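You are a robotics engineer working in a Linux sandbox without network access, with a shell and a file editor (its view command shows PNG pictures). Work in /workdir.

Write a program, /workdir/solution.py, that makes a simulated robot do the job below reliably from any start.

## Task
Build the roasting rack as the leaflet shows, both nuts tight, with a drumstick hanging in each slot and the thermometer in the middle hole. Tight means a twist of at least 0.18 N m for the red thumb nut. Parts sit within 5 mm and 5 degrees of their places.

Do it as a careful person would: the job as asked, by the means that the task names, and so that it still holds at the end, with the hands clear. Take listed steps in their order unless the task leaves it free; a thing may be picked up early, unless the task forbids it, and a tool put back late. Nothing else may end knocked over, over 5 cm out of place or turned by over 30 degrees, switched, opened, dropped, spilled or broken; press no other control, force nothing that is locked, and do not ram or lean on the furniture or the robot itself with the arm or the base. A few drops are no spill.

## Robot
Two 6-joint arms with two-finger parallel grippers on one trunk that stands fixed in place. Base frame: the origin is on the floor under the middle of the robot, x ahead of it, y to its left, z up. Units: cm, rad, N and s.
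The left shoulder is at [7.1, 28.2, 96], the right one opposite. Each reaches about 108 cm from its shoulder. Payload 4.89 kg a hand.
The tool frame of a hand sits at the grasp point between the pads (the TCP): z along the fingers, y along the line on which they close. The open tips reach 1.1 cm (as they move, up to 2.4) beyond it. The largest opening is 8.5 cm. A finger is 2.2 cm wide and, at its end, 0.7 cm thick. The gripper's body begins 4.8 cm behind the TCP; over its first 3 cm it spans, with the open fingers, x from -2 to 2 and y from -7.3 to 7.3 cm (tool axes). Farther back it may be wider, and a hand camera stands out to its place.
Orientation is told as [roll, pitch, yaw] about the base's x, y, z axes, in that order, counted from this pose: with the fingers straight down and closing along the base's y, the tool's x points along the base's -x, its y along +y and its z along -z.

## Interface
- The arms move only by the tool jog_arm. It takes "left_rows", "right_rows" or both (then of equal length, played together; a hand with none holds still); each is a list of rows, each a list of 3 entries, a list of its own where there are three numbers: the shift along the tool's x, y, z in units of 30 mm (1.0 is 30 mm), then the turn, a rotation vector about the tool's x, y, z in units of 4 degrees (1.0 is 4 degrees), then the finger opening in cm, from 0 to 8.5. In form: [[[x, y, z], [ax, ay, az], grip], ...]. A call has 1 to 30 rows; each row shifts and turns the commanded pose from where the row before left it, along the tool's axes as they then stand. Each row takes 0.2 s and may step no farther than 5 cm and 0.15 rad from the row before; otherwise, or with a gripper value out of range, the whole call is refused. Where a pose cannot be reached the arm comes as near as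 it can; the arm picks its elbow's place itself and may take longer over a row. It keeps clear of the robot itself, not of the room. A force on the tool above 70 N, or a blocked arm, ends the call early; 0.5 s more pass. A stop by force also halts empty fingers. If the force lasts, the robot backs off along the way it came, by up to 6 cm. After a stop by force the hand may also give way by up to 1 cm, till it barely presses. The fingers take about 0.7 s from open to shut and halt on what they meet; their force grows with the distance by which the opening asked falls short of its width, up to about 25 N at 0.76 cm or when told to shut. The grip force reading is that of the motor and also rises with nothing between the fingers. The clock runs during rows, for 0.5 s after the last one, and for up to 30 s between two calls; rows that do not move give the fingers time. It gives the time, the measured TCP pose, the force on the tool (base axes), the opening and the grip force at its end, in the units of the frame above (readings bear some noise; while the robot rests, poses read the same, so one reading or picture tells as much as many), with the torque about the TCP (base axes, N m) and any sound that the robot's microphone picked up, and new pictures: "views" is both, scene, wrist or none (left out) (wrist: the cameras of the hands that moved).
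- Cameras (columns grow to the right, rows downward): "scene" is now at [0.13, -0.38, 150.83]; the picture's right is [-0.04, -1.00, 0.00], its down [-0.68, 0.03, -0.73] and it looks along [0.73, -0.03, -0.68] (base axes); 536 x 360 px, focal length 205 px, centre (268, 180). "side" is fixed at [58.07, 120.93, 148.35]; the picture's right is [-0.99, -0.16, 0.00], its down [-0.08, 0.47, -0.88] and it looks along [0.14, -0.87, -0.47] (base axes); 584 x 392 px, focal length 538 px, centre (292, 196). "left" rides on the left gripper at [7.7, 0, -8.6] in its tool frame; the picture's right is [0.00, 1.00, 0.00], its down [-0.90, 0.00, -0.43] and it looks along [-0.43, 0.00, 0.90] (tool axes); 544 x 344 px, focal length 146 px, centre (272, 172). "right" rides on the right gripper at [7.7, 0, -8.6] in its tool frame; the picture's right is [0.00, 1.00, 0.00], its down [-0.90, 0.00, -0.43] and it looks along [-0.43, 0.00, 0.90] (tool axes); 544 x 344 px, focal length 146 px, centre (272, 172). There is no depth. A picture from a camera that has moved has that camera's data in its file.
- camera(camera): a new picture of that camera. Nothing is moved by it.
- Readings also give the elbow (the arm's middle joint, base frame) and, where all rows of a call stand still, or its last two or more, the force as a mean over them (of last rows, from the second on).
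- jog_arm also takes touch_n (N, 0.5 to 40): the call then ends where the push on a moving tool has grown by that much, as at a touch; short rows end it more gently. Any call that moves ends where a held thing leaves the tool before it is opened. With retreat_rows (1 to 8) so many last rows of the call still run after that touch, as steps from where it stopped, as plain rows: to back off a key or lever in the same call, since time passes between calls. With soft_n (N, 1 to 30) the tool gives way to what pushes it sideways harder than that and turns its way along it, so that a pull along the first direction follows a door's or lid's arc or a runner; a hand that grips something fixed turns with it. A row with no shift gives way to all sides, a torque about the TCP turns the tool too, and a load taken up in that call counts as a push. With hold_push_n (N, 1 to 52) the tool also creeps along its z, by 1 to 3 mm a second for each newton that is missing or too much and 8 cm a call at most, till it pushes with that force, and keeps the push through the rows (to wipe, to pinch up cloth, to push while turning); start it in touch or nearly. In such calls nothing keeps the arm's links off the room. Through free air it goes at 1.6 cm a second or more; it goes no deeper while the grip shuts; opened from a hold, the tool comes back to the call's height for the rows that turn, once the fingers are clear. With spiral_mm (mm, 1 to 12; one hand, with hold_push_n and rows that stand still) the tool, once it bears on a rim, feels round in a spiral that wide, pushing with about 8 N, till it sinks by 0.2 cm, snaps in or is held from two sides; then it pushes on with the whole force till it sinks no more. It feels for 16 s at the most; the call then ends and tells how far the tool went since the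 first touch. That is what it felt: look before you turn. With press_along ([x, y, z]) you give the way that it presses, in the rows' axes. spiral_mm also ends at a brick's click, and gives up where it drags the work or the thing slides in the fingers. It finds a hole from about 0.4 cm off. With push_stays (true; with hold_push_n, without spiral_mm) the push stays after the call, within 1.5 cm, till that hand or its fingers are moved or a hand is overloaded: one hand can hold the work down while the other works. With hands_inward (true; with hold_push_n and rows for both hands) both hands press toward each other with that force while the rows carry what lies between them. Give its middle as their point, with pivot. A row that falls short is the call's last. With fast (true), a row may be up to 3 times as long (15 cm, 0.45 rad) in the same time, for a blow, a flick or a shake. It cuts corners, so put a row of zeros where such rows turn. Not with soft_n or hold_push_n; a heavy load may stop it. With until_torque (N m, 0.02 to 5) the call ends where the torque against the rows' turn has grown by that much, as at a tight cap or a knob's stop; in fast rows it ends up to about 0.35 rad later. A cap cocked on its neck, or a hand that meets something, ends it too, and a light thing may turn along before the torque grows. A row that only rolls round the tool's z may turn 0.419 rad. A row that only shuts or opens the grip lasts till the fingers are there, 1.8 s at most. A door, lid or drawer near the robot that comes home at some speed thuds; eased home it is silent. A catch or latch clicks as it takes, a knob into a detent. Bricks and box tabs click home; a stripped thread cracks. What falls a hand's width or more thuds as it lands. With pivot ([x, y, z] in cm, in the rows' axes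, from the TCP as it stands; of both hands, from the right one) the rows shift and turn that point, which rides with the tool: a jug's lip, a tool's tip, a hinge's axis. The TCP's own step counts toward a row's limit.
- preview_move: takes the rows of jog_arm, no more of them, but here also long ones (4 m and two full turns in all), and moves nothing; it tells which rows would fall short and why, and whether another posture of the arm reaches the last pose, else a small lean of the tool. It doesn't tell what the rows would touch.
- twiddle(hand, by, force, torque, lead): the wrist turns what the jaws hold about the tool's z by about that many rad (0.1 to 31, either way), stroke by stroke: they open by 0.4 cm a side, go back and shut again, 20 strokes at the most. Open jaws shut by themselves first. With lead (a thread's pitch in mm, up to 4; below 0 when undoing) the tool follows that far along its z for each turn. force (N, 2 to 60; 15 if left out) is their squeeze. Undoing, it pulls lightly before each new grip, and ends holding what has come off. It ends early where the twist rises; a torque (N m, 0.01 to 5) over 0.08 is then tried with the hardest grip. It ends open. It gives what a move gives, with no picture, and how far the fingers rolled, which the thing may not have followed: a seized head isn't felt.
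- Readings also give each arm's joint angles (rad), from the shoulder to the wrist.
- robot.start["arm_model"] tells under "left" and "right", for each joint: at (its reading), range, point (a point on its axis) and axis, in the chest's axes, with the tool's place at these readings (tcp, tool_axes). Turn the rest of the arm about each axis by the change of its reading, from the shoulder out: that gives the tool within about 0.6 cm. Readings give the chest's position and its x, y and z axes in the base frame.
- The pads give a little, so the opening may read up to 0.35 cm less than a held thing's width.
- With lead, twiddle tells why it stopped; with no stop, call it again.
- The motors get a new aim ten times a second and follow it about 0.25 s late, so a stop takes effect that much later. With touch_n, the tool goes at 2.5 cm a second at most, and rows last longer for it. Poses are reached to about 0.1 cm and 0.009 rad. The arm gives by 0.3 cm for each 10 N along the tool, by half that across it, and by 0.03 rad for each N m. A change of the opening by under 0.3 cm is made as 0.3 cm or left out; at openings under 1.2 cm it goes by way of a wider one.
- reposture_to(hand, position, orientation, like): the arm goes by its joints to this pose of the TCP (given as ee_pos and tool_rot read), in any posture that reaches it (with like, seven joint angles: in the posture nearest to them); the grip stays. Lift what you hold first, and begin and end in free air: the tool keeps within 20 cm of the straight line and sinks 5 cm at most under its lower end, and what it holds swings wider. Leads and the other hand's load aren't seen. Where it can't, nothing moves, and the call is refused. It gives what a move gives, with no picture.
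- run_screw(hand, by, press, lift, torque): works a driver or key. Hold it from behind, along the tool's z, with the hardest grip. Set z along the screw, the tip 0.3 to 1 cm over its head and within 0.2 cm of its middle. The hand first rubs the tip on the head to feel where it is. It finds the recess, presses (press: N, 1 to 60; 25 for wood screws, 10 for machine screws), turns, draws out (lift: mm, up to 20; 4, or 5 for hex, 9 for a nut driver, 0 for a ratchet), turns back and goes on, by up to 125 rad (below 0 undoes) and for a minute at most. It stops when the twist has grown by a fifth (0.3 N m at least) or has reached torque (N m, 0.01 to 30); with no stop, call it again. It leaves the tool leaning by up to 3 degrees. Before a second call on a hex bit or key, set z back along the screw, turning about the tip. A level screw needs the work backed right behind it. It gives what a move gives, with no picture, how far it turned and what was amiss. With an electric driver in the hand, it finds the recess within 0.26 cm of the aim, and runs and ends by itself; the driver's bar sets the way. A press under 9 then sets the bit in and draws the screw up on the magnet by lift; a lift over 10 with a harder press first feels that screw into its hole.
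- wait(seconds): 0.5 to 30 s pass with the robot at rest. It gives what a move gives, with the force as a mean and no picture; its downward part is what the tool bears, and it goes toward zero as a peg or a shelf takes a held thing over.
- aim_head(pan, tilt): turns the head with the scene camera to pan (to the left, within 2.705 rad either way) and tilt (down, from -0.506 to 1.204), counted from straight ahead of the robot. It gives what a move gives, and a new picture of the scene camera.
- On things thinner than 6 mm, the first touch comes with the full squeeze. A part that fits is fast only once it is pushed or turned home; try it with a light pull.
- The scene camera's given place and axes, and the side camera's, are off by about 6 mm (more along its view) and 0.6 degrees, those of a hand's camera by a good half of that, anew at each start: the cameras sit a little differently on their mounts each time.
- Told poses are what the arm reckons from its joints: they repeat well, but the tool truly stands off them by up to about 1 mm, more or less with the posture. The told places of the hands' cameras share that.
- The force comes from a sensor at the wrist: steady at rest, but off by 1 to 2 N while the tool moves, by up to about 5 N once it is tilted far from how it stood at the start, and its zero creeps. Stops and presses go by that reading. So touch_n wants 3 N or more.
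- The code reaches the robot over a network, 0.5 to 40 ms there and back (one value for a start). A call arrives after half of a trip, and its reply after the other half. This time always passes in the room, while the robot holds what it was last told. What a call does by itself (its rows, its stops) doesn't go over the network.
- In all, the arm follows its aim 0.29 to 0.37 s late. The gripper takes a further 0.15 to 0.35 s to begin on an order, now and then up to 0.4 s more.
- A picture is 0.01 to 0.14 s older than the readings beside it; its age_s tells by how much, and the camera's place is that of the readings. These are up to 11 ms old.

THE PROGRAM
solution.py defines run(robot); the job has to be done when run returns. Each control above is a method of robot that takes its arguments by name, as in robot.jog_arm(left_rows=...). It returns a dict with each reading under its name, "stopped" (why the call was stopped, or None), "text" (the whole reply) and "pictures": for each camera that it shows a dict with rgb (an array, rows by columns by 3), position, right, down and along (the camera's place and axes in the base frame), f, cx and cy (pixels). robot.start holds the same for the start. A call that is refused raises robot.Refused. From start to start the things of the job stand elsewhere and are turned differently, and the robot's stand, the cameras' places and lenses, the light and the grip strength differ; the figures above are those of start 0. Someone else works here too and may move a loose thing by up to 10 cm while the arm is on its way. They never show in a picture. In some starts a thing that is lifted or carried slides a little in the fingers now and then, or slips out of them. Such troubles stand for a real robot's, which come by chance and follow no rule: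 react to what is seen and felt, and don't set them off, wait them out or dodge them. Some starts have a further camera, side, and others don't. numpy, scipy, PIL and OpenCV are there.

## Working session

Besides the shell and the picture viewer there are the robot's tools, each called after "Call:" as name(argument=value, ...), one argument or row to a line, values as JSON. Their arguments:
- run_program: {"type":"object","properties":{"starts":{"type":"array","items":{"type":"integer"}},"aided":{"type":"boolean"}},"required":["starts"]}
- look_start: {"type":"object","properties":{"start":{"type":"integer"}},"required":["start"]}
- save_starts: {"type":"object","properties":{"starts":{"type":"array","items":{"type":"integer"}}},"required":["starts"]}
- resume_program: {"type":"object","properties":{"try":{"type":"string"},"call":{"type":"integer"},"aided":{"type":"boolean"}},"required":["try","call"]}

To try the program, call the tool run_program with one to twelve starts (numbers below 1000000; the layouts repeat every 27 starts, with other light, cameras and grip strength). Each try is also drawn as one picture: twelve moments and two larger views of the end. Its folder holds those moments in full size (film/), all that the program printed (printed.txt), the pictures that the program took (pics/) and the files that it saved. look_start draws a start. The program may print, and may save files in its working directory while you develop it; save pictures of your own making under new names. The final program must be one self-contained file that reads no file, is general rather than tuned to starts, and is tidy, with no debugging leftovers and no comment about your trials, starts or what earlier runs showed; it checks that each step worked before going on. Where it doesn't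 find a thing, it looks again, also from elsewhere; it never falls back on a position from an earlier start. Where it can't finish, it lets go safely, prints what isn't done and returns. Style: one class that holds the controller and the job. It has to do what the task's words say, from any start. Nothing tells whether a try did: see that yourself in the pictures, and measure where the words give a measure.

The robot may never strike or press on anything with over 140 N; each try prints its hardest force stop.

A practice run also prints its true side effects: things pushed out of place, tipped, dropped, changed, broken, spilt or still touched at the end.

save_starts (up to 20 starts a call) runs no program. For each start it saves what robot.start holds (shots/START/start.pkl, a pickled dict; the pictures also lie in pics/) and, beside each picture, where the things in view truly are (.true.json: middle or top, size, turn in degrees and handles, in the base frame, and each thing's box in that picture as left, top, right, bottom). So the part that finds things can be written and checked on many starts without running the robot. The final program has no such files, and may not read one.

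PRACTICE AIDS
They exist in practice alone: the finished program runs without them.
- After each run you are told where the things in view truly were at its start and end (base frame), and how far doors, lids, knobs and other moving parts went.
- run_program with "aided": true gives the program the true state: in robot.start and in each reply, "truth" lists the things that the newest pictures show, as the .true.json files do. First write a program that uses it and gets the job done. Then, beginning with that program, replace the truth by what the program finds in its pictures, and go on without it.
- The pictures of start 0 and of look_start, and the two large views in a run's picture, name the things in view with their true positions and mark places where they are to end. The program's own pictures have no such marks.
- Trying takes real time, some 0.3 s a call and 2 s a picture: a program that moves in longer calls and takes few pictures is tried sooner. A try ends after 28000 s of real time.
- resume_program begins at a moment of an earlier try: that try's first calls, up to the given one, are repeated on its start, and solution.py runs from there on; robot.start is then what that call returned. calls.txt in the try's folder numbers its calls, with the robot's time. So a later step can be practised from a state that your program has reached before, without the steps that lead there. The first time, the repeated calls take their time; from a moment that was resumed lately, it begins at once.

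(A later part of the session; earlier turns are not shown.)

```bash
cd /workdir; cat src/c_parts.py
```

```text
# The parts of the kit, in cm. Each outline is given in the part's own axes, with x away
# from the side marked FRONT and z up as the part stands in the finished rack.

BOARD, BOARD_THICKNESS = (18.5, 44.0), 1.4
POST_HOLES = np.array([(-12.5, 31.5, 0.4), (-12.5, 38.5, 0.4)])      # the board's stands for the parts
PROBE_REST, RAIL_REST = np.array([-12.5, -38.5, 7.5]), np.array([14.1, 0, 1.8])
TRAY = (7.8, 10.0, 1.5)
POST_SPAN = 18.62                   # from the rack's middle to a socket
SOCKET_DEPTH = 3.2
BOARD_LEVEL = -3.6                  # the pan's origin lies between the tops of its sockets
POST_SHOULDER, POST_LENGTH = 16.5, 17.6
RAIL_THICKNESS, STUD = 0.4, 0.7     # the stud stands out of the rail by that much
RAIL_FRONT, RAIL_BACK, RAIL_END = -2.97, 2.73, 20.2
SLOTS = (-14.1, -8.46, -2.82, 2.82, 8.46, 14.1)
SLOT_END = -0.5
PROBE_HOLE = np.array([1.62, 0.0, 0.0])
NUT_RADIUS, NUT_HEIGHT, COLLAR_RADIUS, COLLAR_HEIGHT = 1.27, 1.6, 0.85, 0.6
DIAL_RADIUS, DIAL_HEIGHT, PROBE_LENGTH = 2.1, 1.3, 6.8
MEAT = ((-6.33, 0), (-6.24, 0.8), (-5.73, 1.58), (-5, 1.94), (-4, 2.09), (-2.7, 2.09), (-1.5, 2.0),
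        (-0.5, 1.75), (0.5, 1.39), (1.5, 1.0), (2.8, 0.64))
BONE = ((3.0, 0.62), (4.7, 0.62))
KNUCKLE = ((4.9, 0.8), (5.02, 1.08), (5.25, 1.22), (5.6, 1.23), (6.0, 0.97), (6.3, 0.45), (6.37, 0))


def socket_outline(eye, y=0.0):
    return face(rectangle(1.46, 1.46, (0, y)), 0, 0.25, GREY)


def sockets_outline(eye):
    return np.vstack([socket_outline(eye, y) for y in (-POST_SPAN, POST_SPAN)])


def pan_outline(eye):
    walls = prism(eye, rectangle(7.45, 20.9, (0.3, 0)), BOARD_LEVEL, -1.9, 1.5, 9, -GREY)
    return np.vstack([walls[(np.abs(walls[:, 0]) < 6) | (np.abs(walls[:, 1]) < 19)], sockets_outline(eye)[::3]])


def board_outline(eye):
    return face(rectangle(*BOARD), 0, 2.5, GREY)


def tray_outline(eye):
    return prism(eye, rectangle(*TRAY[:2]), 0, TRAY[2], 1.2, 9, -GREY)


def post_outline(eye):
    """The origin is the middle of the foot."""
    stud = cylinder(eye, 0.27, POST_SHOULDER + 0.2, POST_LENGTH, 0.25)
    return np.vstack([prism(eye, rectangle(0.7, 0.7), 0, POST_SHOULDER, 0.22, 0.7),
                      stud[stud[:, 2] > POST_SHOULDER + 0.3]])


def rail_outline(eye):
    """The origin is on the top face, midway between the holes for the studs."""
    corners = [(RAIL_FRONT, -RAIL_END), (RAIL_BACK, -RAIL_END), (RAIL_BACK, RAIL_END), (RAIL_FRONT, RAIL_END)]
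    for y in SLOTS[::-1]:
        corners += [(RAIL_FRONT, y + 1.1), (RAIL_FRONT + 0.6, y + 0.7), (SLOT_END, y + 0.7),
                    (SLOT_END, y - 0.7), (RAIL_FRONT + 0.6, y - 0.7), (RAIL_FRONT, y - 1.1)]
    rim = face(np.array(corners), 0, 0.5)
    rim = rim[(np.abs(rim[:, 4]) < 0.9) | (np.arange(len(rim)) % 2 == 0)]
    walls = rim[np.sum((eye - rim[:, :3]) * rim[:, 6:9], 1) > 0]
    walls[:, 2] = -RAIL_THICKNESS
    holes = [circle(y * Y, 0.4, 12) for y in (-POST_SPAN, POST_SPAN)] + [circle(PROBE_HOLE, 0.35, 10)]
    return np.vstack([rim, walls] + holes)


def nut_outline(eye):
    """The origin is the middle of the underside."""
    disc = cylinder(eye, NUT_RADIUS, COLLAR_HEIGHT, NUT_HEIGHT, 0.3, RED)
    collar = cylinder(eye, COLLAR_RADIUS, 0, COLLAR_HEIGHT, 0.3, RED)
    outlines = [beside(eye, disc, COLLAR_RADIUS, 0), beside(eye, collar, NUT_RADIUS, COLLAR_HEIGHT)]
    if abs(unit(eye)[2]) > 0.5:
        outlines.append(circle(Z * NUT_HEIGHT * (eye[2] > 0), 0.28, 8, -GREY))
    return np.vstack(outlines)


def drumstick_outline(eye):
    return np.vstack([lathe(eye, MEAT, 0.4, RED), lathe(eye, BONE, 0.4), lathe(eye, KNUCKLE, 0.3)])


def dial_outline(eye):
    """The origin is the middle of the dial's underside."""
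    body = cylinder(eye, DIAL_RADIUS, 0, DIAL_HEIGHT, 0.35)
    if eye[2] < DIAL_HEIGHT:
        return body
    return np.vstack([body[body[:, 2] < DIAL_HEIGHT], circle(DIAL_HEIGHT * Z, DIAL_RADIUS, 36)])


def thermometer_outline(eye):
    probe = cylinder(eye, 0.2, -PROBE_LENGTH, 0, 0.25)
    return np.vstack([dial_outline(eye), probe if eye[2] < 0 else beside(eye, probe, DIAL_RADIUS, 0)])


def dish(x, half_x, half_y, floor, height):
    walls = [box((x + s * (half_x - 0.3), 0, floor + height / 2), (0.3, half_y, height / 2)) for s in (-1, 1)]
    walls += [box((x, s * (half_y - 0.3), floor + height / 2), (half_x, 0.3, height / 2)) for s in (-1, 1)]
    return np.vstack(walls + [box((x, 0, floor), (half_x, half_y, 0.3))])


OUTLINES = {"pan": pan_outline, "socket": socket_outline, "board": board_outline, "tray": tray_outline, "post": post_outline,
            "rail": rail_outline, "nut": nut_outline, "drumstick": drumstick_outline,
            "thermometer": thermometer_outline}
SOLIDS = {
    "pan": dish(0.3, 7.5, 21, BOARD_LEVEL, 1.7),
    "socket": box((0, 0, -1.8), (1.45, 1.45, 1.75)),
    "board": np.vstack([box((0, 0, -2), BOARD + (2,)), box((0, 0, -BOARD_THICKNESS - 20), (90, 150, 20)),
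                        box((BOARD[0] + 13, 0, 10), (8, 24, 15))]),          # with the table and the leaflet
    "stands": np.vstack([box(POST_HOLES.mean(0) + 1.9 * Z, (2.6, 6.8, 2.3)),
                         box(PROBE_REST - 3.8 * Z, (2.5, 2.5, 3.7)),
                         *(box(RAIL_REST + (0, y, -1.1), (3, 0.6, 0.6)) for y in (-10.5, 10.5))]),
    "tray": dish(0, TRAY[0], TRAY[1], 0, TRAY[2]),
    "post": np.vstack([box((0, 0, 8.25), (0.7, 0.7, 8.25)), box((0, 0, 17), (0, 0, 0.35), 0.27)]),
    "rail": box((-0.12, 0, -0.2), (2.85, RAIL_END, 0.2)),
    "nut": box((0, 0, 0.8), (0.5, 0.5, 0.1), 0.7),
    "drumstick": np.vstack([box((0, 0, -3), (0, 0, 1.2), 2.1), box((0, 0, 0), radius=1.6),
                            box((0, 0, 3), (0, 0, 2), 0.7), box((0, 0, 5.5), radius=1.0)]),
    "thermometer": np.vstack([box((0, 0, 0.65), (1.3, 1.3, 0.05), 0.65), box((0, 0, -3.4), (0, 0, 3.2), 0.2)]),
}
```

```bash
cd /workdir; cat src/d_vision.py
```

```text
GLOW = 0.5                          # pixels by which a whole outline may seem too wide or too narrow


def project(view, points):
    local = (points - view.pose[:3, 3]) @ view.pose[:3, :3]
    depth = np.maximum(local[..., 2], 0.1)
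    return view.centre + view.f * local[..., :2] / depth[..., None], depth


def cast(view, pixels, height):
    """Where the rays through these pixels meet a level plane."""
    flat = (np.asarray(pixels, float) - view.centre) / view.f
    rays = np.concatenate([flat, np.ones_like(flat[..., :1])], -1) @ view.pose[:3, :3].T
    return at(view.pose) + rays * (height - view.pose[2, 3]) / rays[..., 2:]


def read(image, pixels):
    flat = pixels.reshape(-1, 2).astype(np.float32)
    block = np.pad(flat, ((0, 1024 - len(flat) % 1024), (0, 0))).reshape(-1, 1024, 2)
    values = cv2.remap(image, block, None, cv2.INTER_LINEAR)
    return values.reshape((-1,) + image.shape[2:])[:len(flat)].reshape(pixels.shape[:-1] + image.shape[2:])


def draw(view, shape, pose, blockers=None):
    """The outline of a part as one view has it: places, pixels, outward normals, tints."""
    outline = shape(at(inv(pose), at(view.pose)))
    if blockers is not None:
        outline = outline[~hidden(at(view.pose), at(pose, outline[:, :3]), np.vstack([blockers, view.other_arm]))]
    points = at(pose, outline[:, :3])
    pixels = project(view, points)[0]
    along, outward = (project(view, points + 0.01 * outline[:, k:k + 3] @ pose[:3, :3].T)[0] - pixels
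                      for k in (3, 6))
    normals = unit(along[:, ::-1] * (1, -1))
    normals *= np.where(np.sum(normals * outward, 1) < 0, -1, 1)[:, None]
    return points, pixels, normals, outline[:, 9:]


def coloured(view, pixels, hue):
    """Which pixels are in this range of hue (0 is red, 1 yellow), and which show the room at all."""
    colour, free = read(view.rgb, pixels), read(view.free, pixels) > 0.9
    red, green, blue = np.moveaxis(colour, -1, 0)
    yellow = (green - blue) / np.maximum(red - blue, 0.01)
    return free & (colour @ RED > 0.25 * (red + 0.05)) & (hue[0] < yellow) & (yellow < hue[1]), free


def filling(views, part, hue):
    """The share of a part's outline that has its colour just inside, and not just outside."""
    agreeing, count = 0, 0
    for view in views:
        _, pixels, normals, tint = draw(view, part.shape, part.pose, part.blockers)
        inside, _ = coloured(view, pixels - 1.5 * normals, hue)
        outside, free = coloured(view, pixels + 1.2 * normals, hue)
        free &= tint[:, 0] > 0
        agreeing, count = agreeing + np.sum(free & inside & ~outside), count + free.sum()
    return agreeing / max(count, 1)


def contrast(slope, tint):
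    """The strength of an edge, from the colour's slope along its outward normal."""
    signed = np.maximum(-np.sum(slope * tint, -1), 0)
    return np.where(tint.any(-1), signed, np.sqrt(np.mean(slope ** 2, -1)))


def rate(views, shape, pose, shifts, blur=1.0, blockers=None):
    """How well the outline shows (0 to 1) with the part at each of these shifts."""
    total, count, everything = np.zeros(len(shifts)), np.zeros(len(shifts)), 0
    for view in views:
        if blur not in view.slopes:
            soft = cv2.GaussianBlur(view.rgb, (0, 0), blur)
            view.slopes[blur] = [cv2.Scharr(soft, -1, *d) * (blur / 32) for d in ((1, 0), (0, 1))]
        points, _, normals, tint = draw(view, shape, pose, blockers)
        if not len(points):
            continue
        everything += len(points)
        nx, ny = normals[:, :1].astype(np.float32), normals[:, 1:].astype(np.float32)
        for first in range(0, len(shifts), 500):
            batch = slice(first, first + 500)
            pixels = project(view, points + shifts[batch, None])[0]
            gx, gy = (read(s, pixels) for s in view.slopes[blur])
            across = contrast(gx * nx + gy * ny, tint.astype(np.float32))
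            edge = np.maximum(across - 2.5 * np.sqrt(np.mean((gx * ny - gy * nx) ** 2, -1)) - 0.001, 0)
            free = read(view.free, pixels)
            total[batch] += np.sum(free * edge / (edge + 0.008), 1)
            count[batch] += np.sum(free, 1)
    return total / np.maximum(count, 0.4 * everything + 1)


def edge_offsets(view, pixels, normals, tint, width):
    """For each sample, how far along its normal the likeliest edge lies, and its weight."""
    steps = np.arange(-2 * width - 1.5, 2 * width + 1.6, 0.5)
    spots = pixels[:, None] + steps[:, None] * normals[:, None]
    along = normals[:, None, ::-1] * (1, -1)
    colour = sum(read(view.rgb, spots + k * along) for k in (-1, 0, 1)) / 3
    strength = contrast(colour[:, 2:] - colour[:, :-2], tint[:, None])
    before, here, after = strength[:, :-2], strength[:, 1:-1], strength[:, 2:]
    bend = np.minimum(before + after - 2 * here, -1e-9)
    place = steps[2:-2] + np.clip(0.25 * (before - after) / bend, -0.25, 0.25)
    firm = np.maximum(here - 0.008, 0)
    weight = ((here >= before) & (here > after)) * firm / (firm + 0.04) * np.exp(-0.5 * (place / width) ** 2)
    best = np.arange(len(pixels)), weight.argmax(1)
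    return place[best], weight[best]


def fit(parts, views, widths=(3, 2, 2, 1.4, 1, 1, 0.7, 0.7), mount=None):
    """Moves each part (shape, pose, play) till its outline lies on the edges in the views.

    Play is how far the pose may be off along and about the axes of the part's hinge, in cm
    and degrees. Given a mount's play, the place of the views' camera is fitted as well, and
    its correction returned. Each part gets a support (0 to 1) that tells how well it shows.
    """
    plays = np.ravel([p.play for p in parts] + [np.zeros(6) if mount is None else mount])
    scale = np.maximum(plays, 1e-5) * np.tile([1, 1, 1] + [np.pi / 180] * 3, len(parts) + 1)
    starts, cameras = [p.pose for p in parts], [v.pose for v in views]
    state = np.zeros(len(scale))
    for width in widths:
        normal, pull = np.diag(scale ** -2), -state / scale ** 2
        for k, part in enumerate(parts):
            found, wanted = 0.0, 0
            for view in views:
                points, pixels, normals, tint = draw(view, part.shape, part.pose, part.blockers)
                depth = project(view, points)[1]
                usable = (read(view.free, pixels) > 0.9) & (depth > 2)
                if usable.sum() < 3:
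                    continue
                points, pixels, normals, tint, depth = (a[usable] for a in (points, pixels, normals, tint, depth))
                offset, weight = edge_offsets(view, pixels, normals, tint, width)
                found, wanted = found + weight.sum(), wanted + len(weight)
                lever = np.column_stack([view.f * normals, -np.sum(normals * (pixels - view.centre), 1)])
                slope = lever / depth[:, None] @ view.pose[:3, :3].T
                rows = np.zeros((len(points), len(scale)))
                for column, pose, sign in ((6 * k, part.pose @ part.hinge, 1), (6 * len(parts), view.pose, -1)):
                    rows[:, column:column + 3] = sign * slope @ pose[:3, :3]
                    rows[:, column + 3:column + 6] = sign * np.cross(points - at(pose), slope) @ pose[:3, :3]
                weight = weight / (1 + weight.sum() / 20) / (0.4 * max(width, 1)) ** 2
                weighted = weight[:, None] * (rows - weight @ rows / (weight.sum() + GLOW ** -2))
                normal += weighted.T @ rows
                pull += weighted.T @ offset
            part.support = found / max(wanted, 12)
        state += np.linalg.solve(normal, pull)
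        for k, part in enumerate(parts):
            part.pose = starts[k] @ part.hinge @ twist(state[6 * k:6 * k + 6]) @ inv(part.hinge)
        for view, camera in zip(views, cameras):
            view.pose = camera @ twist(state[-6:])
    return twist(state[-6:])


def mask_fingers(view, tool, gap):
    inner, tip = gap / 2 - 0.1, finger_reach(gap) + 0.1
    finger = np.array([(1.1, inner, tip), (1.1, inner + 1, tip), (1.1, inner + 1.5, tip - 0.8),
                       (1.1, inner + 1.6, tip - 3.5), (1.1, inner + 3.3, tip - 4.1), (1.1, inner + 3.7, tip - 5),
                       (1.1, 7.7, -7.5), (1.1, 0, -7.5), (1.1, 0, -4.8), (1.1, 0.6 * inner - 0.2, -4.8),
                       (-1.1, inner, tip - 4), (-1.1, inner, tip)])
    for side in (-1, 1):
        corners = project(view, at(tool, finger * (1, side, 1)))[0]
        cv2.fillPoly(view.free, [np.round(corners).astype(np.int32)], 0)
```

```bash
cd /workdir; cat src/e_handling.py; sed -n 1,250p src/f_job.py
```

```text
def grasp(point, tilt, spin=0, depth=0.0, side=0.0):
    """The tool's pose in a part's axes, with the point so deep and so far aside between the pads."""
    return frame(point, aim(tilt, 0, spin)) @ frame((-side * np.cos(np.radians(spin)), 0, -depth))


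def lying(middle, height, pitch=0, step=15):
    """Poses of a part on its side, with the given point of its axis at this height."""
    return [frame(height * Z, turn(Z, a) @ turn(Y, 90 - pitch)) @ frame(-middle * Z) for a in range(0, 360, step)]


# How each kind of part is handled:
#   width, opening, release   its width in the jaws, and their opening to take it and to let it go
#   lift, repeat, pivot       the lift that frees it, the angle by which it repeats about its z,
#                             and the angle by which it may pivot between the pads
#   grasps                    the best first
#   stands, hue               where the board holds it, or else the colour to seek it by
#   stowed, fallen, rests     its poses over the board: in the kit, after a fall, and when put aside

KINDS = {
    "post": Record(
        width=1.4, opening=3.8, release=3.0, lift=5.0, repeat=90, pivot=3,
        middle=8.8 * Z, stands=POST_HOLES, hue=None,
        grasps=[grasp(10.2 * Z, 55)] + [grasp(9.5 * Z, 55, spin, 2.5) for spin in (0, 180)],
        stowed=[frame()], fallen=lying(8.8, 1.0, step=10), rests=lying(8.8, 0.7, step=90)),
    "rail": Record(
        width=4.24, opening=4.8, release=4.8, lift=3.0, repeat=360, pivot=4,
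        middle=0 * Z, stands=[RAIL_REST], hue=None,
        grasps=[grasp((-3.05, y, 1.25), 40, 180) for y in (0, -5.64, 5.64)],
        stowed=[frame()], fallen=[frame(h * Z, turn(Z, a)) for a in range(-30, 31, 3) for h in (1.8, 4)], rests=[]),
    "nut": Record(
        width=2.55, opening=4.4, release=3.8, lift=3.0, repeat=15, pivot=1.2,
        middle=0.8 * Z, stands=None, hue=(-0.2, 0.21),
        grasps=[grasp(2.65 * Z, 0)] + [grasp(0.8 * Z, tilt, spin, 2.1, side)
                                       for tilt, side in ((25, 0.35), (45, 0.35), (135, -0.35)) for spin in (0, 180)],
        stowed=[frame()] + lying(0.8, 1.3, step=30),
        fallen=[frame(NUT_HEIGHT * Z, turn(Y, 180))] + lying(0.8, 1.15, 35, step=30),
        rests=[frame()] + lying(0.8, NUT_RADIUS, step=90)),
    "drumstick": Record(
        width=4.2, opening=5.5, release=4.8, lift=4.0, repeat=6, pivot=5,
        middle=-1.5 * Z, stands=None, hue=(0.18, 0.5),
        grasps=[grasp(-2.3 * Z, tilt, 0, 0.9) for tilt in (70, 76, 82)],
        stowed=lying(0, 2.5, step=180), fallen=lying(-3, 2.4, -7), rests=lying(-3, 2.15, step=90)),
    "thermometer": Record(
        width=4.16, opening=6.0, release=5.0, lift=7.5, repeat=15, pivot=3,
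        middle=0.65 * Z, stands=[PROBE_REST], hue=None,
        grasps=[grasp(0.2 * Z, 35, 0, 2.2, 1.0)],
        stowed=[frame()], fallen=lying(0, 2.1, 16), rests=lying(0, 2.1, 16, step=90)),
}
KIT = (("rail", 1), ("post", 2), ("thermometer", 1), ("drumstick", 6), ("nut", 2))

# How far a pose may be off before a look, along and about its axes.

FIXED = (0, 0, 0, 0, 0, 0)
LEVEL = (1, 1, 0, 0, 0, 2)
RESTING = (1, 1, 0.03, 0.3, 0.3, 5)
LOOSE = (1.5, 1.5, 1.5, 12, 12, 12)
STANDING = (0.04, 0.1, 0.02, 0.3, 0.3, 1)
LET_GO = (0.4, 0.4, 0.4, 3, 3, 2)
BUILT = {"socket": (0.3, 0.3, 0.03, 0, 0, 0), "post": (0.12, 0.12, 0, 0.4, 0.4, 0.5),
         "rail": (0.1, 0.1, 0.05, 0.1, 0.3, 0.3)}
MOUNT = (0.4, 0.4, 0.6, 0.4, 0.4, 0.4)

SEEN = 0.25                         # the least support of a thing that is there
MARGIN, ARM_MARGIN = 2.5, 6.0       # kept on the way, to things and between the arms
PARK = {hand: frame((55, 45 * side, 115), aim()) for hand, side in SIDE.items()}
SOFT_GRIP = 4.01                    # an opening that does not dent a drumstick
TIGHT = 0.28                        # N m, with some to spare over what the nuts need


def thing(name, kind, pose):
    return Record(name=name, kind=kind, pose=pose, shape=OUTLINES.get(kind), play=FIXED, hinge=frame(),
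                  blockers=None, support=0.0, grip=None, seated=False, lost=False, failed=[])


def middle_of(part):
    return at(part.pose, KINDS[part.kind].middle if part.kind in KINDS else 0 * Z)


def nearest(views, point):
    return sorted(views, key=lambda view: norm(at(view.pose) - point))[:6]


def is_plausible(part, views, solids):
    """Whether a part could be where it seems: clear of other things, and of its own colour."""
    if clearance(np.r_[middle_of(part), 0][None], solids) < 0.3:
        return False
    if lean(part.pose) > 30 and clearance(as_balls(placed(SOLIDS[part.kind], part.pose)), solids) < -0.7:
        return False
    if not KINDS[part.kind].hue:
        return True
    points = middle_of(part) + 0.5 * np.vstack([np.eye(3), -np.eye(3)])
    views = [view for view in nearest(views, points[0]) if not hidden(at(view.pose), points, solids).any()]
    tinted, free = np.sum([np.zeros((2, 6))] + [coloured(view, project(view, points)[0], KINDS[part.kind].hue) for view in views], (0, 2))
    return tinted > 0.5 * free


def variants(kind, poses):
    """All poses that look the same as these, by the part's symmetry."""
    spins = [frame(axes=turn(Z, a)) for a in range(0, 360, KINDS[kind].repeat)]
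    return np.array([pose @ spin for pose in poses for spin in spins])


def matched(part, pose):
    """That variant of the pose which is nearest to the part's own."""
    return min(variants(part.kind, [pose]), key=lambda variant: apart(variant, part.pose))


def apart(a, b):
    """A measure of the way between two poses, in cm."""
    return norm(at(a) - at(b)) + 12 * norm(swing(a, b))


def backed(pose, distance):
    return pose @ frame(-distance * Z)


def straight(hand, start, end, step, angle=0.12):
    """The straight way for this hand, turning the long way round where the wrist's stop demands it."""
    poses = between(start, end, step, angle)
    rolls = posture(hand, np.concatenate([start[None], poses]))[1]
    windings = int(round((rolls[-1] - np.unwrap(rolls)[-1]) / (2 * np.pi)))
    return between(start, end, step, angle, windings) if windings else poses


class RackBuilder:
    """The controller of both arms, and the job.

    A step that goes wrong raises RuntimeError and is tried anew; a missing thing raises LookupError.
    """

    def __init__(self, robot):
        self.robot = robot
        self.reading = robot.start
        self.opening = {hand: 8.5 for hand in SIDE}
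        self.mount = {hand: frame() for hand in SIDE}
        self.held = {hand: None for hand in SIDE}
        self.hop = 0.14 * X
        self.things = []
        self.pan, self.board = thing("pan", "pan", frame()), None

    # Readings and plain moves

    def call(self, control, **arguments):
        """Runs a control of the robot and tells why it was stopped, if it was."""
        try:
            self.reading = getattr(self.robot, control)(**arguments)
        except self.robot.Refused as refusal:
            raise RuntimeError(f"{control} was refused: {refusal}") from refusal
        for hand, part in self.held.items():
            if part:
                part.pose = self.tool(hand) @ part.grip
        return self.reading["stopped"]

    def tool(self, hand):
        axes = Rotation.from_euler("xyz", self.reading[hand + "_tool_rot"]).as_matrix() @ DOWNWARD
        return frame(self.reading[hand + "_ee_pos"], axes)

    def gap(self, hand):
        return self.reading[hand + "_finger_gap"]

    def jog(self, hand, poses, **options):
        """Runs the tool through the poses; tells whether something stopped it."""
        for first in range(0, len(poses), 30):
            way = [self.tool(hand), *poses[first:first + 30]]
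            if norm(at(way[1]) - at(way[0])) > 4.9 or norm(swing(way[0], way[1])) > 0.148:
                return True
            rows = [[(at(inv(a), at(b)) / 3).tolist(), (np.degrees(swing(a, b)) / 4).tolist(), self.opening[hand]]
                    for a, b in zip(way, way[1:])]
            stopped = self.call("jog_arm", **{hand + "_rows": rows}, **options)
            self.check_hold(hand)
            if stopped:
                return True
        return False

    def move(self, hand, goal, step=1.0, within=0.6):
        """A straight move through free air."""
        for _ in range(4):
            stopped = self.jog(hand, straight(hand, self.tool(hand), goal, step))
            miss = apart(self.tool(hand), goal)
            if miss < within:
                return
            if stopped and norm(self.reading[hand + "_wrist_force"]) > 15:
                break
        if miss > 1.0:
            raise RuntimeError(f"the {hand} arm was held up")

    def feel(self, hand, goal, force, step=0.3):
        """A straight move that ends at a touch; tells whether there was one."""
        return self.jog(hand, between(self.tool(hand), goal, step, 0.05), touch_n=force)

    def set_jaws(self, hand, opening):
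        self.opening[hand] = float(np.clip(opening, 0, 8.5))
        if self.jog(hand, [self.tool(hand)]):
            self.jog(hand, [self.tool(hand)])
        for _ in range(4):
            before = self.gap(hand)
            self.call("wait", seconds=0.5)
            if abs(self.gap(hand) - before) < 0.05:
                return

    def force(self, hand):
        """The force on the tool, once it has settled."""
        for seconds in (1.5, 1.0):
            self.call("wait", seconds=seconds)
        return np.array(self.reading[hand + "_wrist_force"])

    def check_hold(self, hand):
        part = self.held[hand]
        if part and not self.grips(hand, part):
            self.held[hand], part.grip, part.lost = None, None, True
            raise RuntimeError(f"the {part.name} slipped out of the fingers")

    def grips(self, hand, part):
        return abs(self.gap(hand) - KINDS[part.kind].width) < 0.7 and self.reading[hand + "_grasp_force"] > 0.6

    # Keeping clear

    def solids(self, *but):
        return np.vstack([box((0, 0, 0))] + [placed(SOLIDS[t.kind], t.pose) for t in self.things
                                             if t not in but and not t.lost])

    def arm_solids(self, hand):
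        pose = self.tool(hand)[None]
        return as_solids(np.vstack([carried(hand_balls(self.gap(hand)), pose)[0], posture(hand, pose)[2][0]]))

    def room(self, hand, poses, gap, *but, load=None, other_arm=True):
        """For each pose of the tool, the least clearance of arm and load; -9 where it is out of reach."""
        spare, roll, arm = posture(hand, poses)
        room = np.full(len(poses), -9.0)
        able = (spare > 0.1) & (np.abs(roll) < ROLL_LIMIT)
        if able.any():
            balls = hand_balls(gap)
            if load:
                balls = np.vstack([balls, as_balls(placed(SOLIDS[load.kind], load.grip))])
            balls = np.concatenate([carried(balls, poses[able]), arm[able]], 1)
            room[able] = clearance(balls, self.solids(load, *but))
            if other_arm:
                between_arms = clearance(balls, self.arm_solids(OTHER[hand])) - ARM_MARGIN + MARGIN
                room[able] = np.minimum(room[able], between_arms)
        return room

    def route(self, hand, goal, margin=MARGIN):
        """Poses that lead to the goal by clear, straight legs, or None."""
        ends, gap, load = np.array([self.tool(hand), goal]), self.opening[hand], self.held[hand]
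        at_ends = self.room(hand, ends, gap, load=load)
        if at_ends[1] < -0.1:
            return None
        stops = [shifted(end, shift) for end in ends
                 for shift in ((0, 0, 5), (0, 0, 12), (0, 0, 22), (-7, 0, 1), (-14, 0, 4), (-10, 0, 14), (-20, 0, 20))]
        stops += [backed(end, 9) for end in ends] + [PARK[hand]]
        stops += [frame((x, y * SIDE[hand], 112), aim(25)) for x, y in ((60, 15), (72, 35))]
        stops = np.concatenate([ends, np.array(stops)[self.room(hand, np.array(stops), gap, load=load) > 1]])

        def is_clear(a, b):
            poses = straight(hand, stops[a], stops[b], 2.0)
            needed = [min(room - 0.3, 0.6 * room) + 0.05 * margin * np.array([apart(pose, end) for pose in poses])
                      for room, end in zip(at_ends, ends)]
            return np.all(self.room(hand, poses, gap, load=load) >= np.minimum(margin, np.minimum(*needed)))

        lengths = np.array([[8 + apart(a, b) for b in stops] for a in stops])
        cleared = set()
        while True:
            before = dijkstra(lengths, indices=0, return_predecessors=True)[1]
            if before[1] < 0:
                return None
            path = [1]
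            while path[0]:
                path.insert(0, before[path[0]])
            for leg in zip(path, path[1:]):
                if leg not in cleared and not is_clear(*leg):
                    lengths[leg] = np.inf
                    break
                cleared.add(leg)
            else:
                return stops[path[1:]]

    def go(self, hand, goal, within=0.6):
        """Takes the tool to the goal round all that is known; the other arm makes way if it has to."""
        other = OTHER[hand]
        legs = self.route(hand, goal)
        if legs is None and not self.held[other] and apart(self.tool(other), PARK[other]) > 3:
            self.follow(other, self.route(other, PARK[other], 1.5), 1.0)
            legs = self.route(hand, goal)
        self.follow(hand, self.route(hand, goal, 0.8) if legs is None else legs, within)

    def follow(self, hand, legs, within):
        if legs is None:
            raise RuntimeError(f"the {hand} arm has no clear way")
        step = 2.0 if self.held[hand] else 3.5
        for leg in legs[:-1]:
            self.move(hand, leg, step, 1.0)
        self.move(hand, legs[-1], step, within)

    def park(self, hand):
        if apart(self.tool(hand), PARK[hand]) > 3:
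            self.go(hand, PARK[hand], 1.0)

    # Looking

    def look(self, camera):
        self.call("wait", seconds=0.5)
        picture = self.robot.camera(camera=camera)["pictures"][camera]
        axes = Rotation.from_matrix(np.column_stack([picture[k] for k in ("right", "down", "along")])).as_matrix()
        view = Record(rgb=cv2.GaussianBlur(picture["rgb"].astype(np.float32) / 255, (0, 0), 0.6), slopes={},
                      f=picture["f"], centre=np.array([picture["cx"], picture["cy"]]) - 0.5,
                      pose=frame(picture["position"], axes) @ self.mount.get(camera, frame()),
                      free=np.zeros(picture["rgb"].shape[:2], np.float32),
                      other_arm=np.vstack([self.arm_solids(hand) for hand in SIDE if hand != camera]))
        view.free[3:-3, 3:-3] = 1
        if camera in SIDE:
            mask_fingers(view, self.tool(camera), self.gap(camera))
        return view

    def look_from(self, hand, poses):
        """Views from those of the poses that the hand can get to."""
        views = []
        for pose in poses:
            if self.room(hand, pose[None], self.opening[hand], other_arm=False)[0] > MARGIN:
                self.go(hand, pose, 1.0)
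                views.append(self.look(hand))
        return views

    def measure(self, views, *wanted, least=SEEN):
        """Fits things, each given with its play, to the views; tells whether all of them show."""
        for item, play in wanted:
            item.play, item.blockers = play, self.solids(item)
            if item.grip is not None:
                item.hinge = inv(item.grip)
            else:
                item.hinge = inv(item.pose) @ frame(middle_of(item))
        before = [item.pose for item, _ in wanted]
        fit([item for item, _ in wanted], views)
        for (item, _), pose in zip(wanted, before):
            if item.support < least:
                item.pose = pose
        for hand, part in self.held.items():
            if part:
                part.grip = inv(self.tool(hand)) @ part.pose
        return all(item.support >= least for item, _ in wanted)

    def search(self, kind, views, poses, spots, *but, play=RESTING, span=3.0, count=1):
        """The best showing things of a kind that lie as one of the poses does, near one of the spots."""
        step = min(span / 7, 0.4)
        shifts = grid((-span, span, step), (-span, span, step), 0)
        blockers, hits, tried, found = self.solids(*but), [], [], []
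        for spot in spots:
            for pose in poses:
                pose = shifted(pose, spot)
                rates = rate(nearest(views, spot), OUTLINES[kind], pose, shifts, blockers=blockers)
                hits.append((rates.max(), shifted(pose, shifts[rates.argmax()])))
        for _, pose in sorted(hits, key=lambda hit: -hit[0]):
            item = thing(kind, kind, pose)
            if len(tried) < 6 + 3 * count and all(apart(pose, other) > 3 for other in tried):
                if kind not in KINDS or is_plausible(item, views, blockers):
                    tried.append(pose)
                    item.play, item.blockers, item.hinge = play, blockers, inv(pose) @ frame(middle_of(item))
                    fit([item], nearest(views, at(pose)))
                    found.append(item)
        chosen = []
        for item in sorted(found, key=lambda item: -item.support):
            taken = any(norm(middle_of(item) - middle_of(other)) < (12 if kind == "tray" else 2.4) for other in chosen)
            if item.support >= SEEN and not taken and len(chosen) < count:
                item.name = f"{kind} {len(chosen) + 1}" if count > 1 else kind
                chosen.append(item)
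        return chosen

    def surfaces(self):
        """Spots, in the board's axes, all over what a part may lie on: board, table and fitted rail."""
        on_table = grid((-BOARD[0] - 3, BOARD[0] + 6, 6), (-BOARD[1] - 10, BOARD[1] + 10, 6), -BOARD_THICKNESS)
        spots = [grid((-15, 15, 6), (-42, 42, 6), 0), on_table[(np.abs(on_table[:, :2]) > BOARD).any(1)]]
        spots += [at(inv(self.board.pose) @ rail.pose, grid(0, (-18, 18, 6), 0))
                  for rail in self.parts("rail") if rail.seated]
```

```bash
cd /workdir; sed -n 251,540p src/f_job.py
```

```text
        return np.vstack(spots)

    def search_board(self, kind, views, poses, *but, spots=None, **options):
        """A search at the given spots of the board, or all over and around it."""
        spots = at(self.board.pose, self.surfaces() if spots is None else spots)
        if kind in KINDS and KINDS[kind].hue:
            points = spots[:, None] + grid((-3, 3, 1), (-3, 3, 1), (0, 2, 1))
            votes = sum(coloured(view, project(view, points)[0], KINDS[kind].hue)[0].astype(int) for view in views)
            spots = spots[votes.max(1) >= 2]
        poses = [frame(axes=self.board.pose[:3, :3]) @ pose for pose in poses]
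        return self.search(kind, views, poses, spots, *but, **options)

    # Taking stock

    def locate_pan(self, views, spots, yaws, step):
        """Searches for the pan round the spots, in height as well; tells whether it shows."""
        shifts, hits = step * grid((-4, 4, 1), (-4, 4, 1), (-7, 7, 1.4)), []
        for spot, yaw in itertools.product(spots, yaws):
            pose = frame(spot, turn(Z, yaw) @ self.pan.pose[:3, :3])
            rates = rate(views, pan_outline, pose, shifts, 2.0)
            hits.append((rates.max(), shifted(pose, shifts[rates.argmax()])))
        pans = [thing("pan", "pan", pose) for _, pose in sorted(hits, key=lambda hit: -hit[0])[:4]]
        for pan in pans:
            pan.play = (3, 3, 3, 0, 0, 8)
            fit([pan], views, (4, 4, 3, 3, 2, 2, 1.4, 1.4))
        best = max(pans, key=lambda pan: pan.support)
        if best.support > 0.3:
            self.pan = best
        return best.support > 0.3

    def find_pan(self):
        views = []
        for ahead, inward, tilt in ((0, 0, 0), (12, 15, 15), (0, 15, 35)):
            for hand, side in SIDE.items():
                self.move(hand, frame(at(PARK[hand]) + (ahead, -side * inward, 0), aim(tilt)), 3.5, 1.0)
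            views += [self.look(camera) for camera in ("left", "right", "scene")]
            if self.locate_pan(views, grid((66, 105, 13), (-26, 26, 13), 80), (-8, 0, 8), 1.5):
                return
        raise LookupError("the pan was not found")

    def overview(self, hand, back=0.0):
        """Views of one half of the board from above, with the camera turned all ways."""
        side = SIDE[hand]
        spots = ((-14, 34, 24, 20, 0), (-2, 30, 21, 0, 0), (-8, 24, 21, 0, -90),
                 (-10, 8, 21, 0, 0), (-8, 14, 21, 0, 90), (0, 20, 22, 30, 150))
        views = self.look_from(hand, [frame(at(self.pan.pose, (x - back, side * y, z)), aim(tilt, 0, side * spin))
                                      for x, y, z, tilt, spin in spots])
        self.park(hand)
        return views

    def calibrate(self, hand, views):
        """Fits the place of a hand's camera, and the pan's, to views of the pan; tells whether they agree."""
        if not self.locate_pan(views, [at(self.pan.pose)], (-2, 0, 2), 0.7):
            return False
        self.pan.play, mount = (1, 1, 1, 0, 0, 2), frame()
        for self.pan.shape in (pan_outline, sockets_outline):
            mount = mount @ fit([self.pan], views, (4, 4, 3, 3, 2, 2, 1.4, 1, 1, 0.7, 0.7), MOUNT)
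        if self.pan.support < 0.45 or apart(mount, frame()) > 1.7:
            return False
        self.mount[hand] = mount
        return True

    def take_stock(self):
        """Finds the whole kit, and where the hands' cameras truly sit."""
        self.find_pan()
        views = []
        for hand in SIDE:
            for back in (0, 3, 6):
                own = self.overview(hand, back)
                if self.calibrate(hand, own):
                    break
            else:
                raise LookupError(f"the {hand} camera does not make out the pan")
            views += own
        self.find_kit(views)

    def find_kit(self, views):
        self.measure(views, (self.pan, (1, 1, 1, 0, 0, 2)))
        level = self.pan.pose @ frame(BOARD_LEVEL * Z)
        boards = self.search("board", views, [frame(axes=level[:3, :3])], [at(level)], play=LEVEL, span=8)
        if not boards:
            raise LookupError("the board was not found")
        self.board = boards[0]
        self.things += [self.board, thing("stands", "stands", self.board.pose), self.pan]
        self.things += [thing(hand + " socket", "socket", self.pan.pose @ frame(side * POST_SPAN * Y))
                        for hand, side in SIDE.items()]
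        for item in self.things[2:]:
            item.seated = True
        self.things += self.search_board("tray", views, [frame()], play=LEVEL, count=2)
        for kind, count in KIT:
            self.find_parts(kind, count, views)

    def find_parts(self, kind, count, views):
        how = KINDS[kind]
        parts = self.search_board(kind, views, how.stowed, spots=how.stands, count=count)
        if len(parts) < count:
            views = views + self.overview("left", 6) + self.overview("right", 6)
            parts = self.search_board(kind, views, how.stowed, spots=how.stands, count=count)
        if len(parts) < count:
            parts = self.search_board(kind, views, how.stowed + how.fallen, play=LOOSE, count=count)
        if len(parts) < count:
            raise LookupError(f"{len(parts)} of {count} {kind}s were found")
        self.things += parts

    def parts(self, kind):
        return [item for item in self.things if item.kind == kind]

    def watch(self, hand, points, *but, eyes=()):
        """Brings a hand's camera to where it sees the points well, and from another side than the eyes."""
        middle = np.mean(points, 0)
        ways = grid((15, 55, 20), (-90, 90, 15), (16, 36, 4), (-35, 35, 35))
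        poses = np.array([self.tool(hand)] + [sighting(middle, aim(tilt, heading), distance, right)
                                              for tilt, heading, distance, right in ways])
        poses = poses[self.room(hand, poses, self.opening[hand]) > MARGIN + 0.1]
        solids, costs = np.vstack([self.solids(*but), self.arm_solids(OTHER[hand])]), []
        for pose in poses:
            camera = pose @ CAMERA
            sight, seen = middle - at(camera), at(inv(camera), points)
            framed = (np.abs(seen[:, 0]) < 1.5 * seen[:, 2]) & (np.abs(seen[:, 1] / seen[:, 2] + 0.42) < 0.6)
            alike = [(unit(sight[:2]) @ unit((middle - eye)[:2])) ** 2 for eye in eyes]
            costs.append(norm(sight) / 6 + 3 * max(alike, default=0) + 2 * abs(unit(sight)[2] + 0.5)
                         + 10 * np.mean(hidden(at(camera), points, solids) | ~framed) + apart(pose, self.tool(hand)) / 40)
        for k in np.argsort(costs)[:8]:
            legs = self.route(hand, poses[k])
            if legs is not None:
                return self.follow(hand, legs, 1.0)
        raise RuntimeError(f"the {hand} hand has no place to watch from")

    def find_again(self, part):
        """Looks for a part that is not where it was: first on that side of the board, then all over."""
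        how, views, part.lost = KINDS[part.kind], [], True
        hands = sorted(SIDE, key=lambda hand: -SIDE[hand] * (part.pose[1, 3] - self.pan.pose[1, 3]))
        for back in (0, 8):
            for hand in hands:
                views += self.overview(hand, back)
                poses = how.fallen + how.stowed * (how.stands is None)
                for found in self.search_board(part.kind, views, poses, play=LOOSE):
                    part.pose, part.lost = found.pose, False
                    if self.examine(part, LOOSE):
                        if lean(part.pose) < 15 and part.kind == "nut":
                            part.pose = frame(middle_of(part) - how.middle)
                        return
                    part.lost = True
        raise LookupError(f"the {part.name} was not found again")

    def examine(self, part, play):
        """Measures a part from three sides, close by."""
        hand = "left" if part.pose[1, 3] > 0 else "right"
        self.park(OTHER[hand])
        views = []
        for _ in range(3):
            self.watch(hand, middle_of(part) + np.vstack([np.eye(3), -np.eye(3)[:2]]), part,
                       eyes=[at(view.pose) for view in views])
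            views.append(self.look(hand))
        return self.measure(views, (part, play))

    # Taking and leaving

    def easiest(self, hand, part, poses, grasp, gap, entry, back):
        """The easiest way to have this grasp on a part at one of the poses, which it enters or leaves by entry."""
        poses = variants(part.kind, poses)
        tools = poses @ grasp
        outside = tools.copy()
        outside[:, :3, 3] += entry
        stages = tools, outside, backed(tools, back)
        room = np.min([self.room(hand, stage, gap, part, other_arm=False) for stage in stages], 0)
        spare, roll = np.min([posture(hand, stage)[0] for stage in stages], 0), posture(hand, tools)[1]
        cost = (np.interp(room, (-0.4, 0, 0.15, 1.5), (20, 3, 1.35, 0)) + np.maximum(2 - spare, 0) / 2
                + 0.2 * np.abs(roll) + 2 * np.abs(tools[:, 1, 2]) + np.array([lean(pose) for pose in poses]) / 5)
        if self.held[hand]:
            cost += np.array([apart(tool, self.tool(hand)) for tool in outside]) / 10
        cost[room < -0.4] = np.inf
        best = cost.argmin()
        return Record(cost=cost[best] - min(map(lean, poses)) / 5, hand=hand, tool=tools[best], pose=poses[best])

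    def ways(self, part, poses, gap, entry, back=6.5, count=None):
        """The easiest way for each hand and grasp; with a count, only the first so many grasps will do."""
        ways = []
        for (rank, grasp), hand in itertools.product(enumerate(KINDS[part.kind].grasps), SIDE):
            way = self.easiest(hand, part, poses, grasp, gap, entry, back)
            way.key = hand, rank
            way.cost += np.inf if count and rank >= count else 0.25 * rank + part.failed.count(way.key)
            ways.append(way)
        return ways

    def resting_places(self, part):
        """Poses on the board with free room round them, the nearest first."""
        if part.kind == "rail":
            return [self.board.pose @ frame(RAIL_REST)]
        spots = grid((-BOARD[0] + 3.5, BOARD[0] - 3, 2.5), (-36, 36, 4), 0)
        poses = np.array([self.board.pose @ shifted(rest, spot) for spot in spots for rest in KINDS[part.kind].rests])
        poses = poses[clearance(carried(as_balls(SOLIDS[part.kind]), poses), self.solids(part, self.board)) > 2.5]
        return sorted(poses, key=lambda pose: norm(at(pose) - at(part.pose)) + lean(pose))

    def options(self, part, seat, regrasps):
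        """The ways to take a part for a seat, each with its whole cost and the stop where it gets a new grasp."""
        how = KINDS[part.kind]
        onward = np.array([way.cost for way in self.ways(part, seat.poses(), how.release, seat.entry, 2.4, seat.grasps)])
        stops = [None] * len(onward)
        rests = self.resting_places(part) if regrasps else []
        at_rests = np.array([[way.cost for way in self.ways(part, [rest], how.opening, how.lift * Z)] for rest in rests])
        for _ in range(regrasps if rests else 0):
            detours = 3 + norm(np.array(rests)[:, :3, 3] - at(part.pose), axis=1) / 20
            via = at_rests + ((at_rests + onward).min(1) + detours)[:, None]
            for k in np.flatnonzero(via.min(0) < onward):
                onward[k], stops[k] = via[:, k].min(), rests[via[:, k].argmin()]
        same_side = np.sign(seat.final()[1, 3] - self.pan.pose[1, 3]) * part.pose[1, 3] / 30
        return [Record(cost=take.cost + cost - same_side, part=part, take=take, stop=stop)
                for take, cost, stop in zip(self.ways(part, [part.pose], how.opening, how.lift * Z), onward, stops)]

    def plan(self, seat):
        """Which part to take for a seat, and how."""
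        for regrasps, affordable in ((0, 7), (2, np.inf)):
            options = [option for part in self.parts(seat.kind) if not part.seated
                       for option in self.options(part, seat, regrasps) if option.cost < affordable]
            if options:
                return min(options, key=lambda option: option.cost)
        raise RuntimeError(f"no {seat.kind} can be taken to its place")

    def fetch(self, seat):
        """Takes up a part for a seat, and tells with which hand."""
        for _ in range(10):
            for part in self.parts(seat.kind):
                if part.lost:
                    self.find_again(part)
            plan = self.plan(seat)
            hand = plan.take.hand
            try:
                taken = self.take(hand, plan.part, inv(plan.part.pose) @ plan.take.tool)
            except RuntimeError:
                plan.part.failed += [] if plan.part.lost else [plan.take.key]
                raise
            if taken:
                if plan.stop is None:
                    return hand
                self.put_down(hand, plan.stop)
        raise RuntimeError(f"no {seat.kind} could be taken")

    def take(self, hand, part, grasp):
        """Looks twice on the way in, then grips and lifts; tells False if the part was not where expected."""
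        how = KINDS[part.kind]
        self.opening[hand] = how.opening
        for distance, allowed in ((6.5, 1.5), (3.5, 0.4)):
            before = middle_of(part)
            self.go(hand, backed(part.pose @ grasp, distance), 0.3)
            view, standing = self.look(hand), part.kind in ("post", "thermometer") and lean(part.pose) < 10
            if not self.measure([view], (part, STANDING if standing else RESTING)) or not is_plausible(part, [view], self.solids(part)):
                part.lost = True
                return False
            if norm(middle_of(part) - before) > allowed:
                return False
        goal = part.pose @ grasp
        self.move(hand, backed(goal, 3), within=0.3)
        self.feel(hand, goal, 5, 0.5)
        if apart(self.tool(hand), goal) < 0.7:
            self.close_on(hand, part)
        if not self.grips(hand, part):
            self.set_jaws(hand, how.opening)
            self.move(hand, backed(self.tool(hand), 4))
            part.lost = True
            return False
        miss = at(inv(self.tool(hand)), at(goal)) * (1, 0, 1)
        spin = min(variants(part.kind, [frame()]), key=lambda spin: abs((grasp[:3, 1] @ spin[:3, 1]) - 1))
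        self.held[hand], part.grip = part, frame(miss) @ inv(grasp) @ spin
        self.move(hand, shifted(self.tool(hand), how.lift * Z), 0.7)
        return True

    def close_on(self, hand, part):
        """Shuts the jaws: fully on a rigid part, and just firmly enough on a drumstick."""
        if part.kind != "drumstick":
            return self.set_jaws(hand, 0)
        opening = SOFT_GRIP
        for _ in range(6):
            self.set_jaws(hand, opening + 0.7)
            self.set_jaws(hand, opening)
            force = self.reading[hand + "_grasp_force"]
            if 3.2 < force < 6:
                return
            opening = max(opening + np.clip((force - 4.4) / 35, -0.07, 0.1), SOFT_GRIP - 0.3)

    def release(self, hand):
        part, self.held[hand] = self.held[hand], None
        part.grip = None
        self.set_jaws(hand, KINDS[part.kind].release)
        self.move(hand, backed(self.tool(hand), 5))

    def tool_for(self, hand, poses, entry):
        """The pose of the tool that has the held part at one of these poses."""
        part = self.held[hand]
        way = self.easiest(hand, part, poses, inv(part.grip), KINDS[part.kind].release, entry, 2.4)
```

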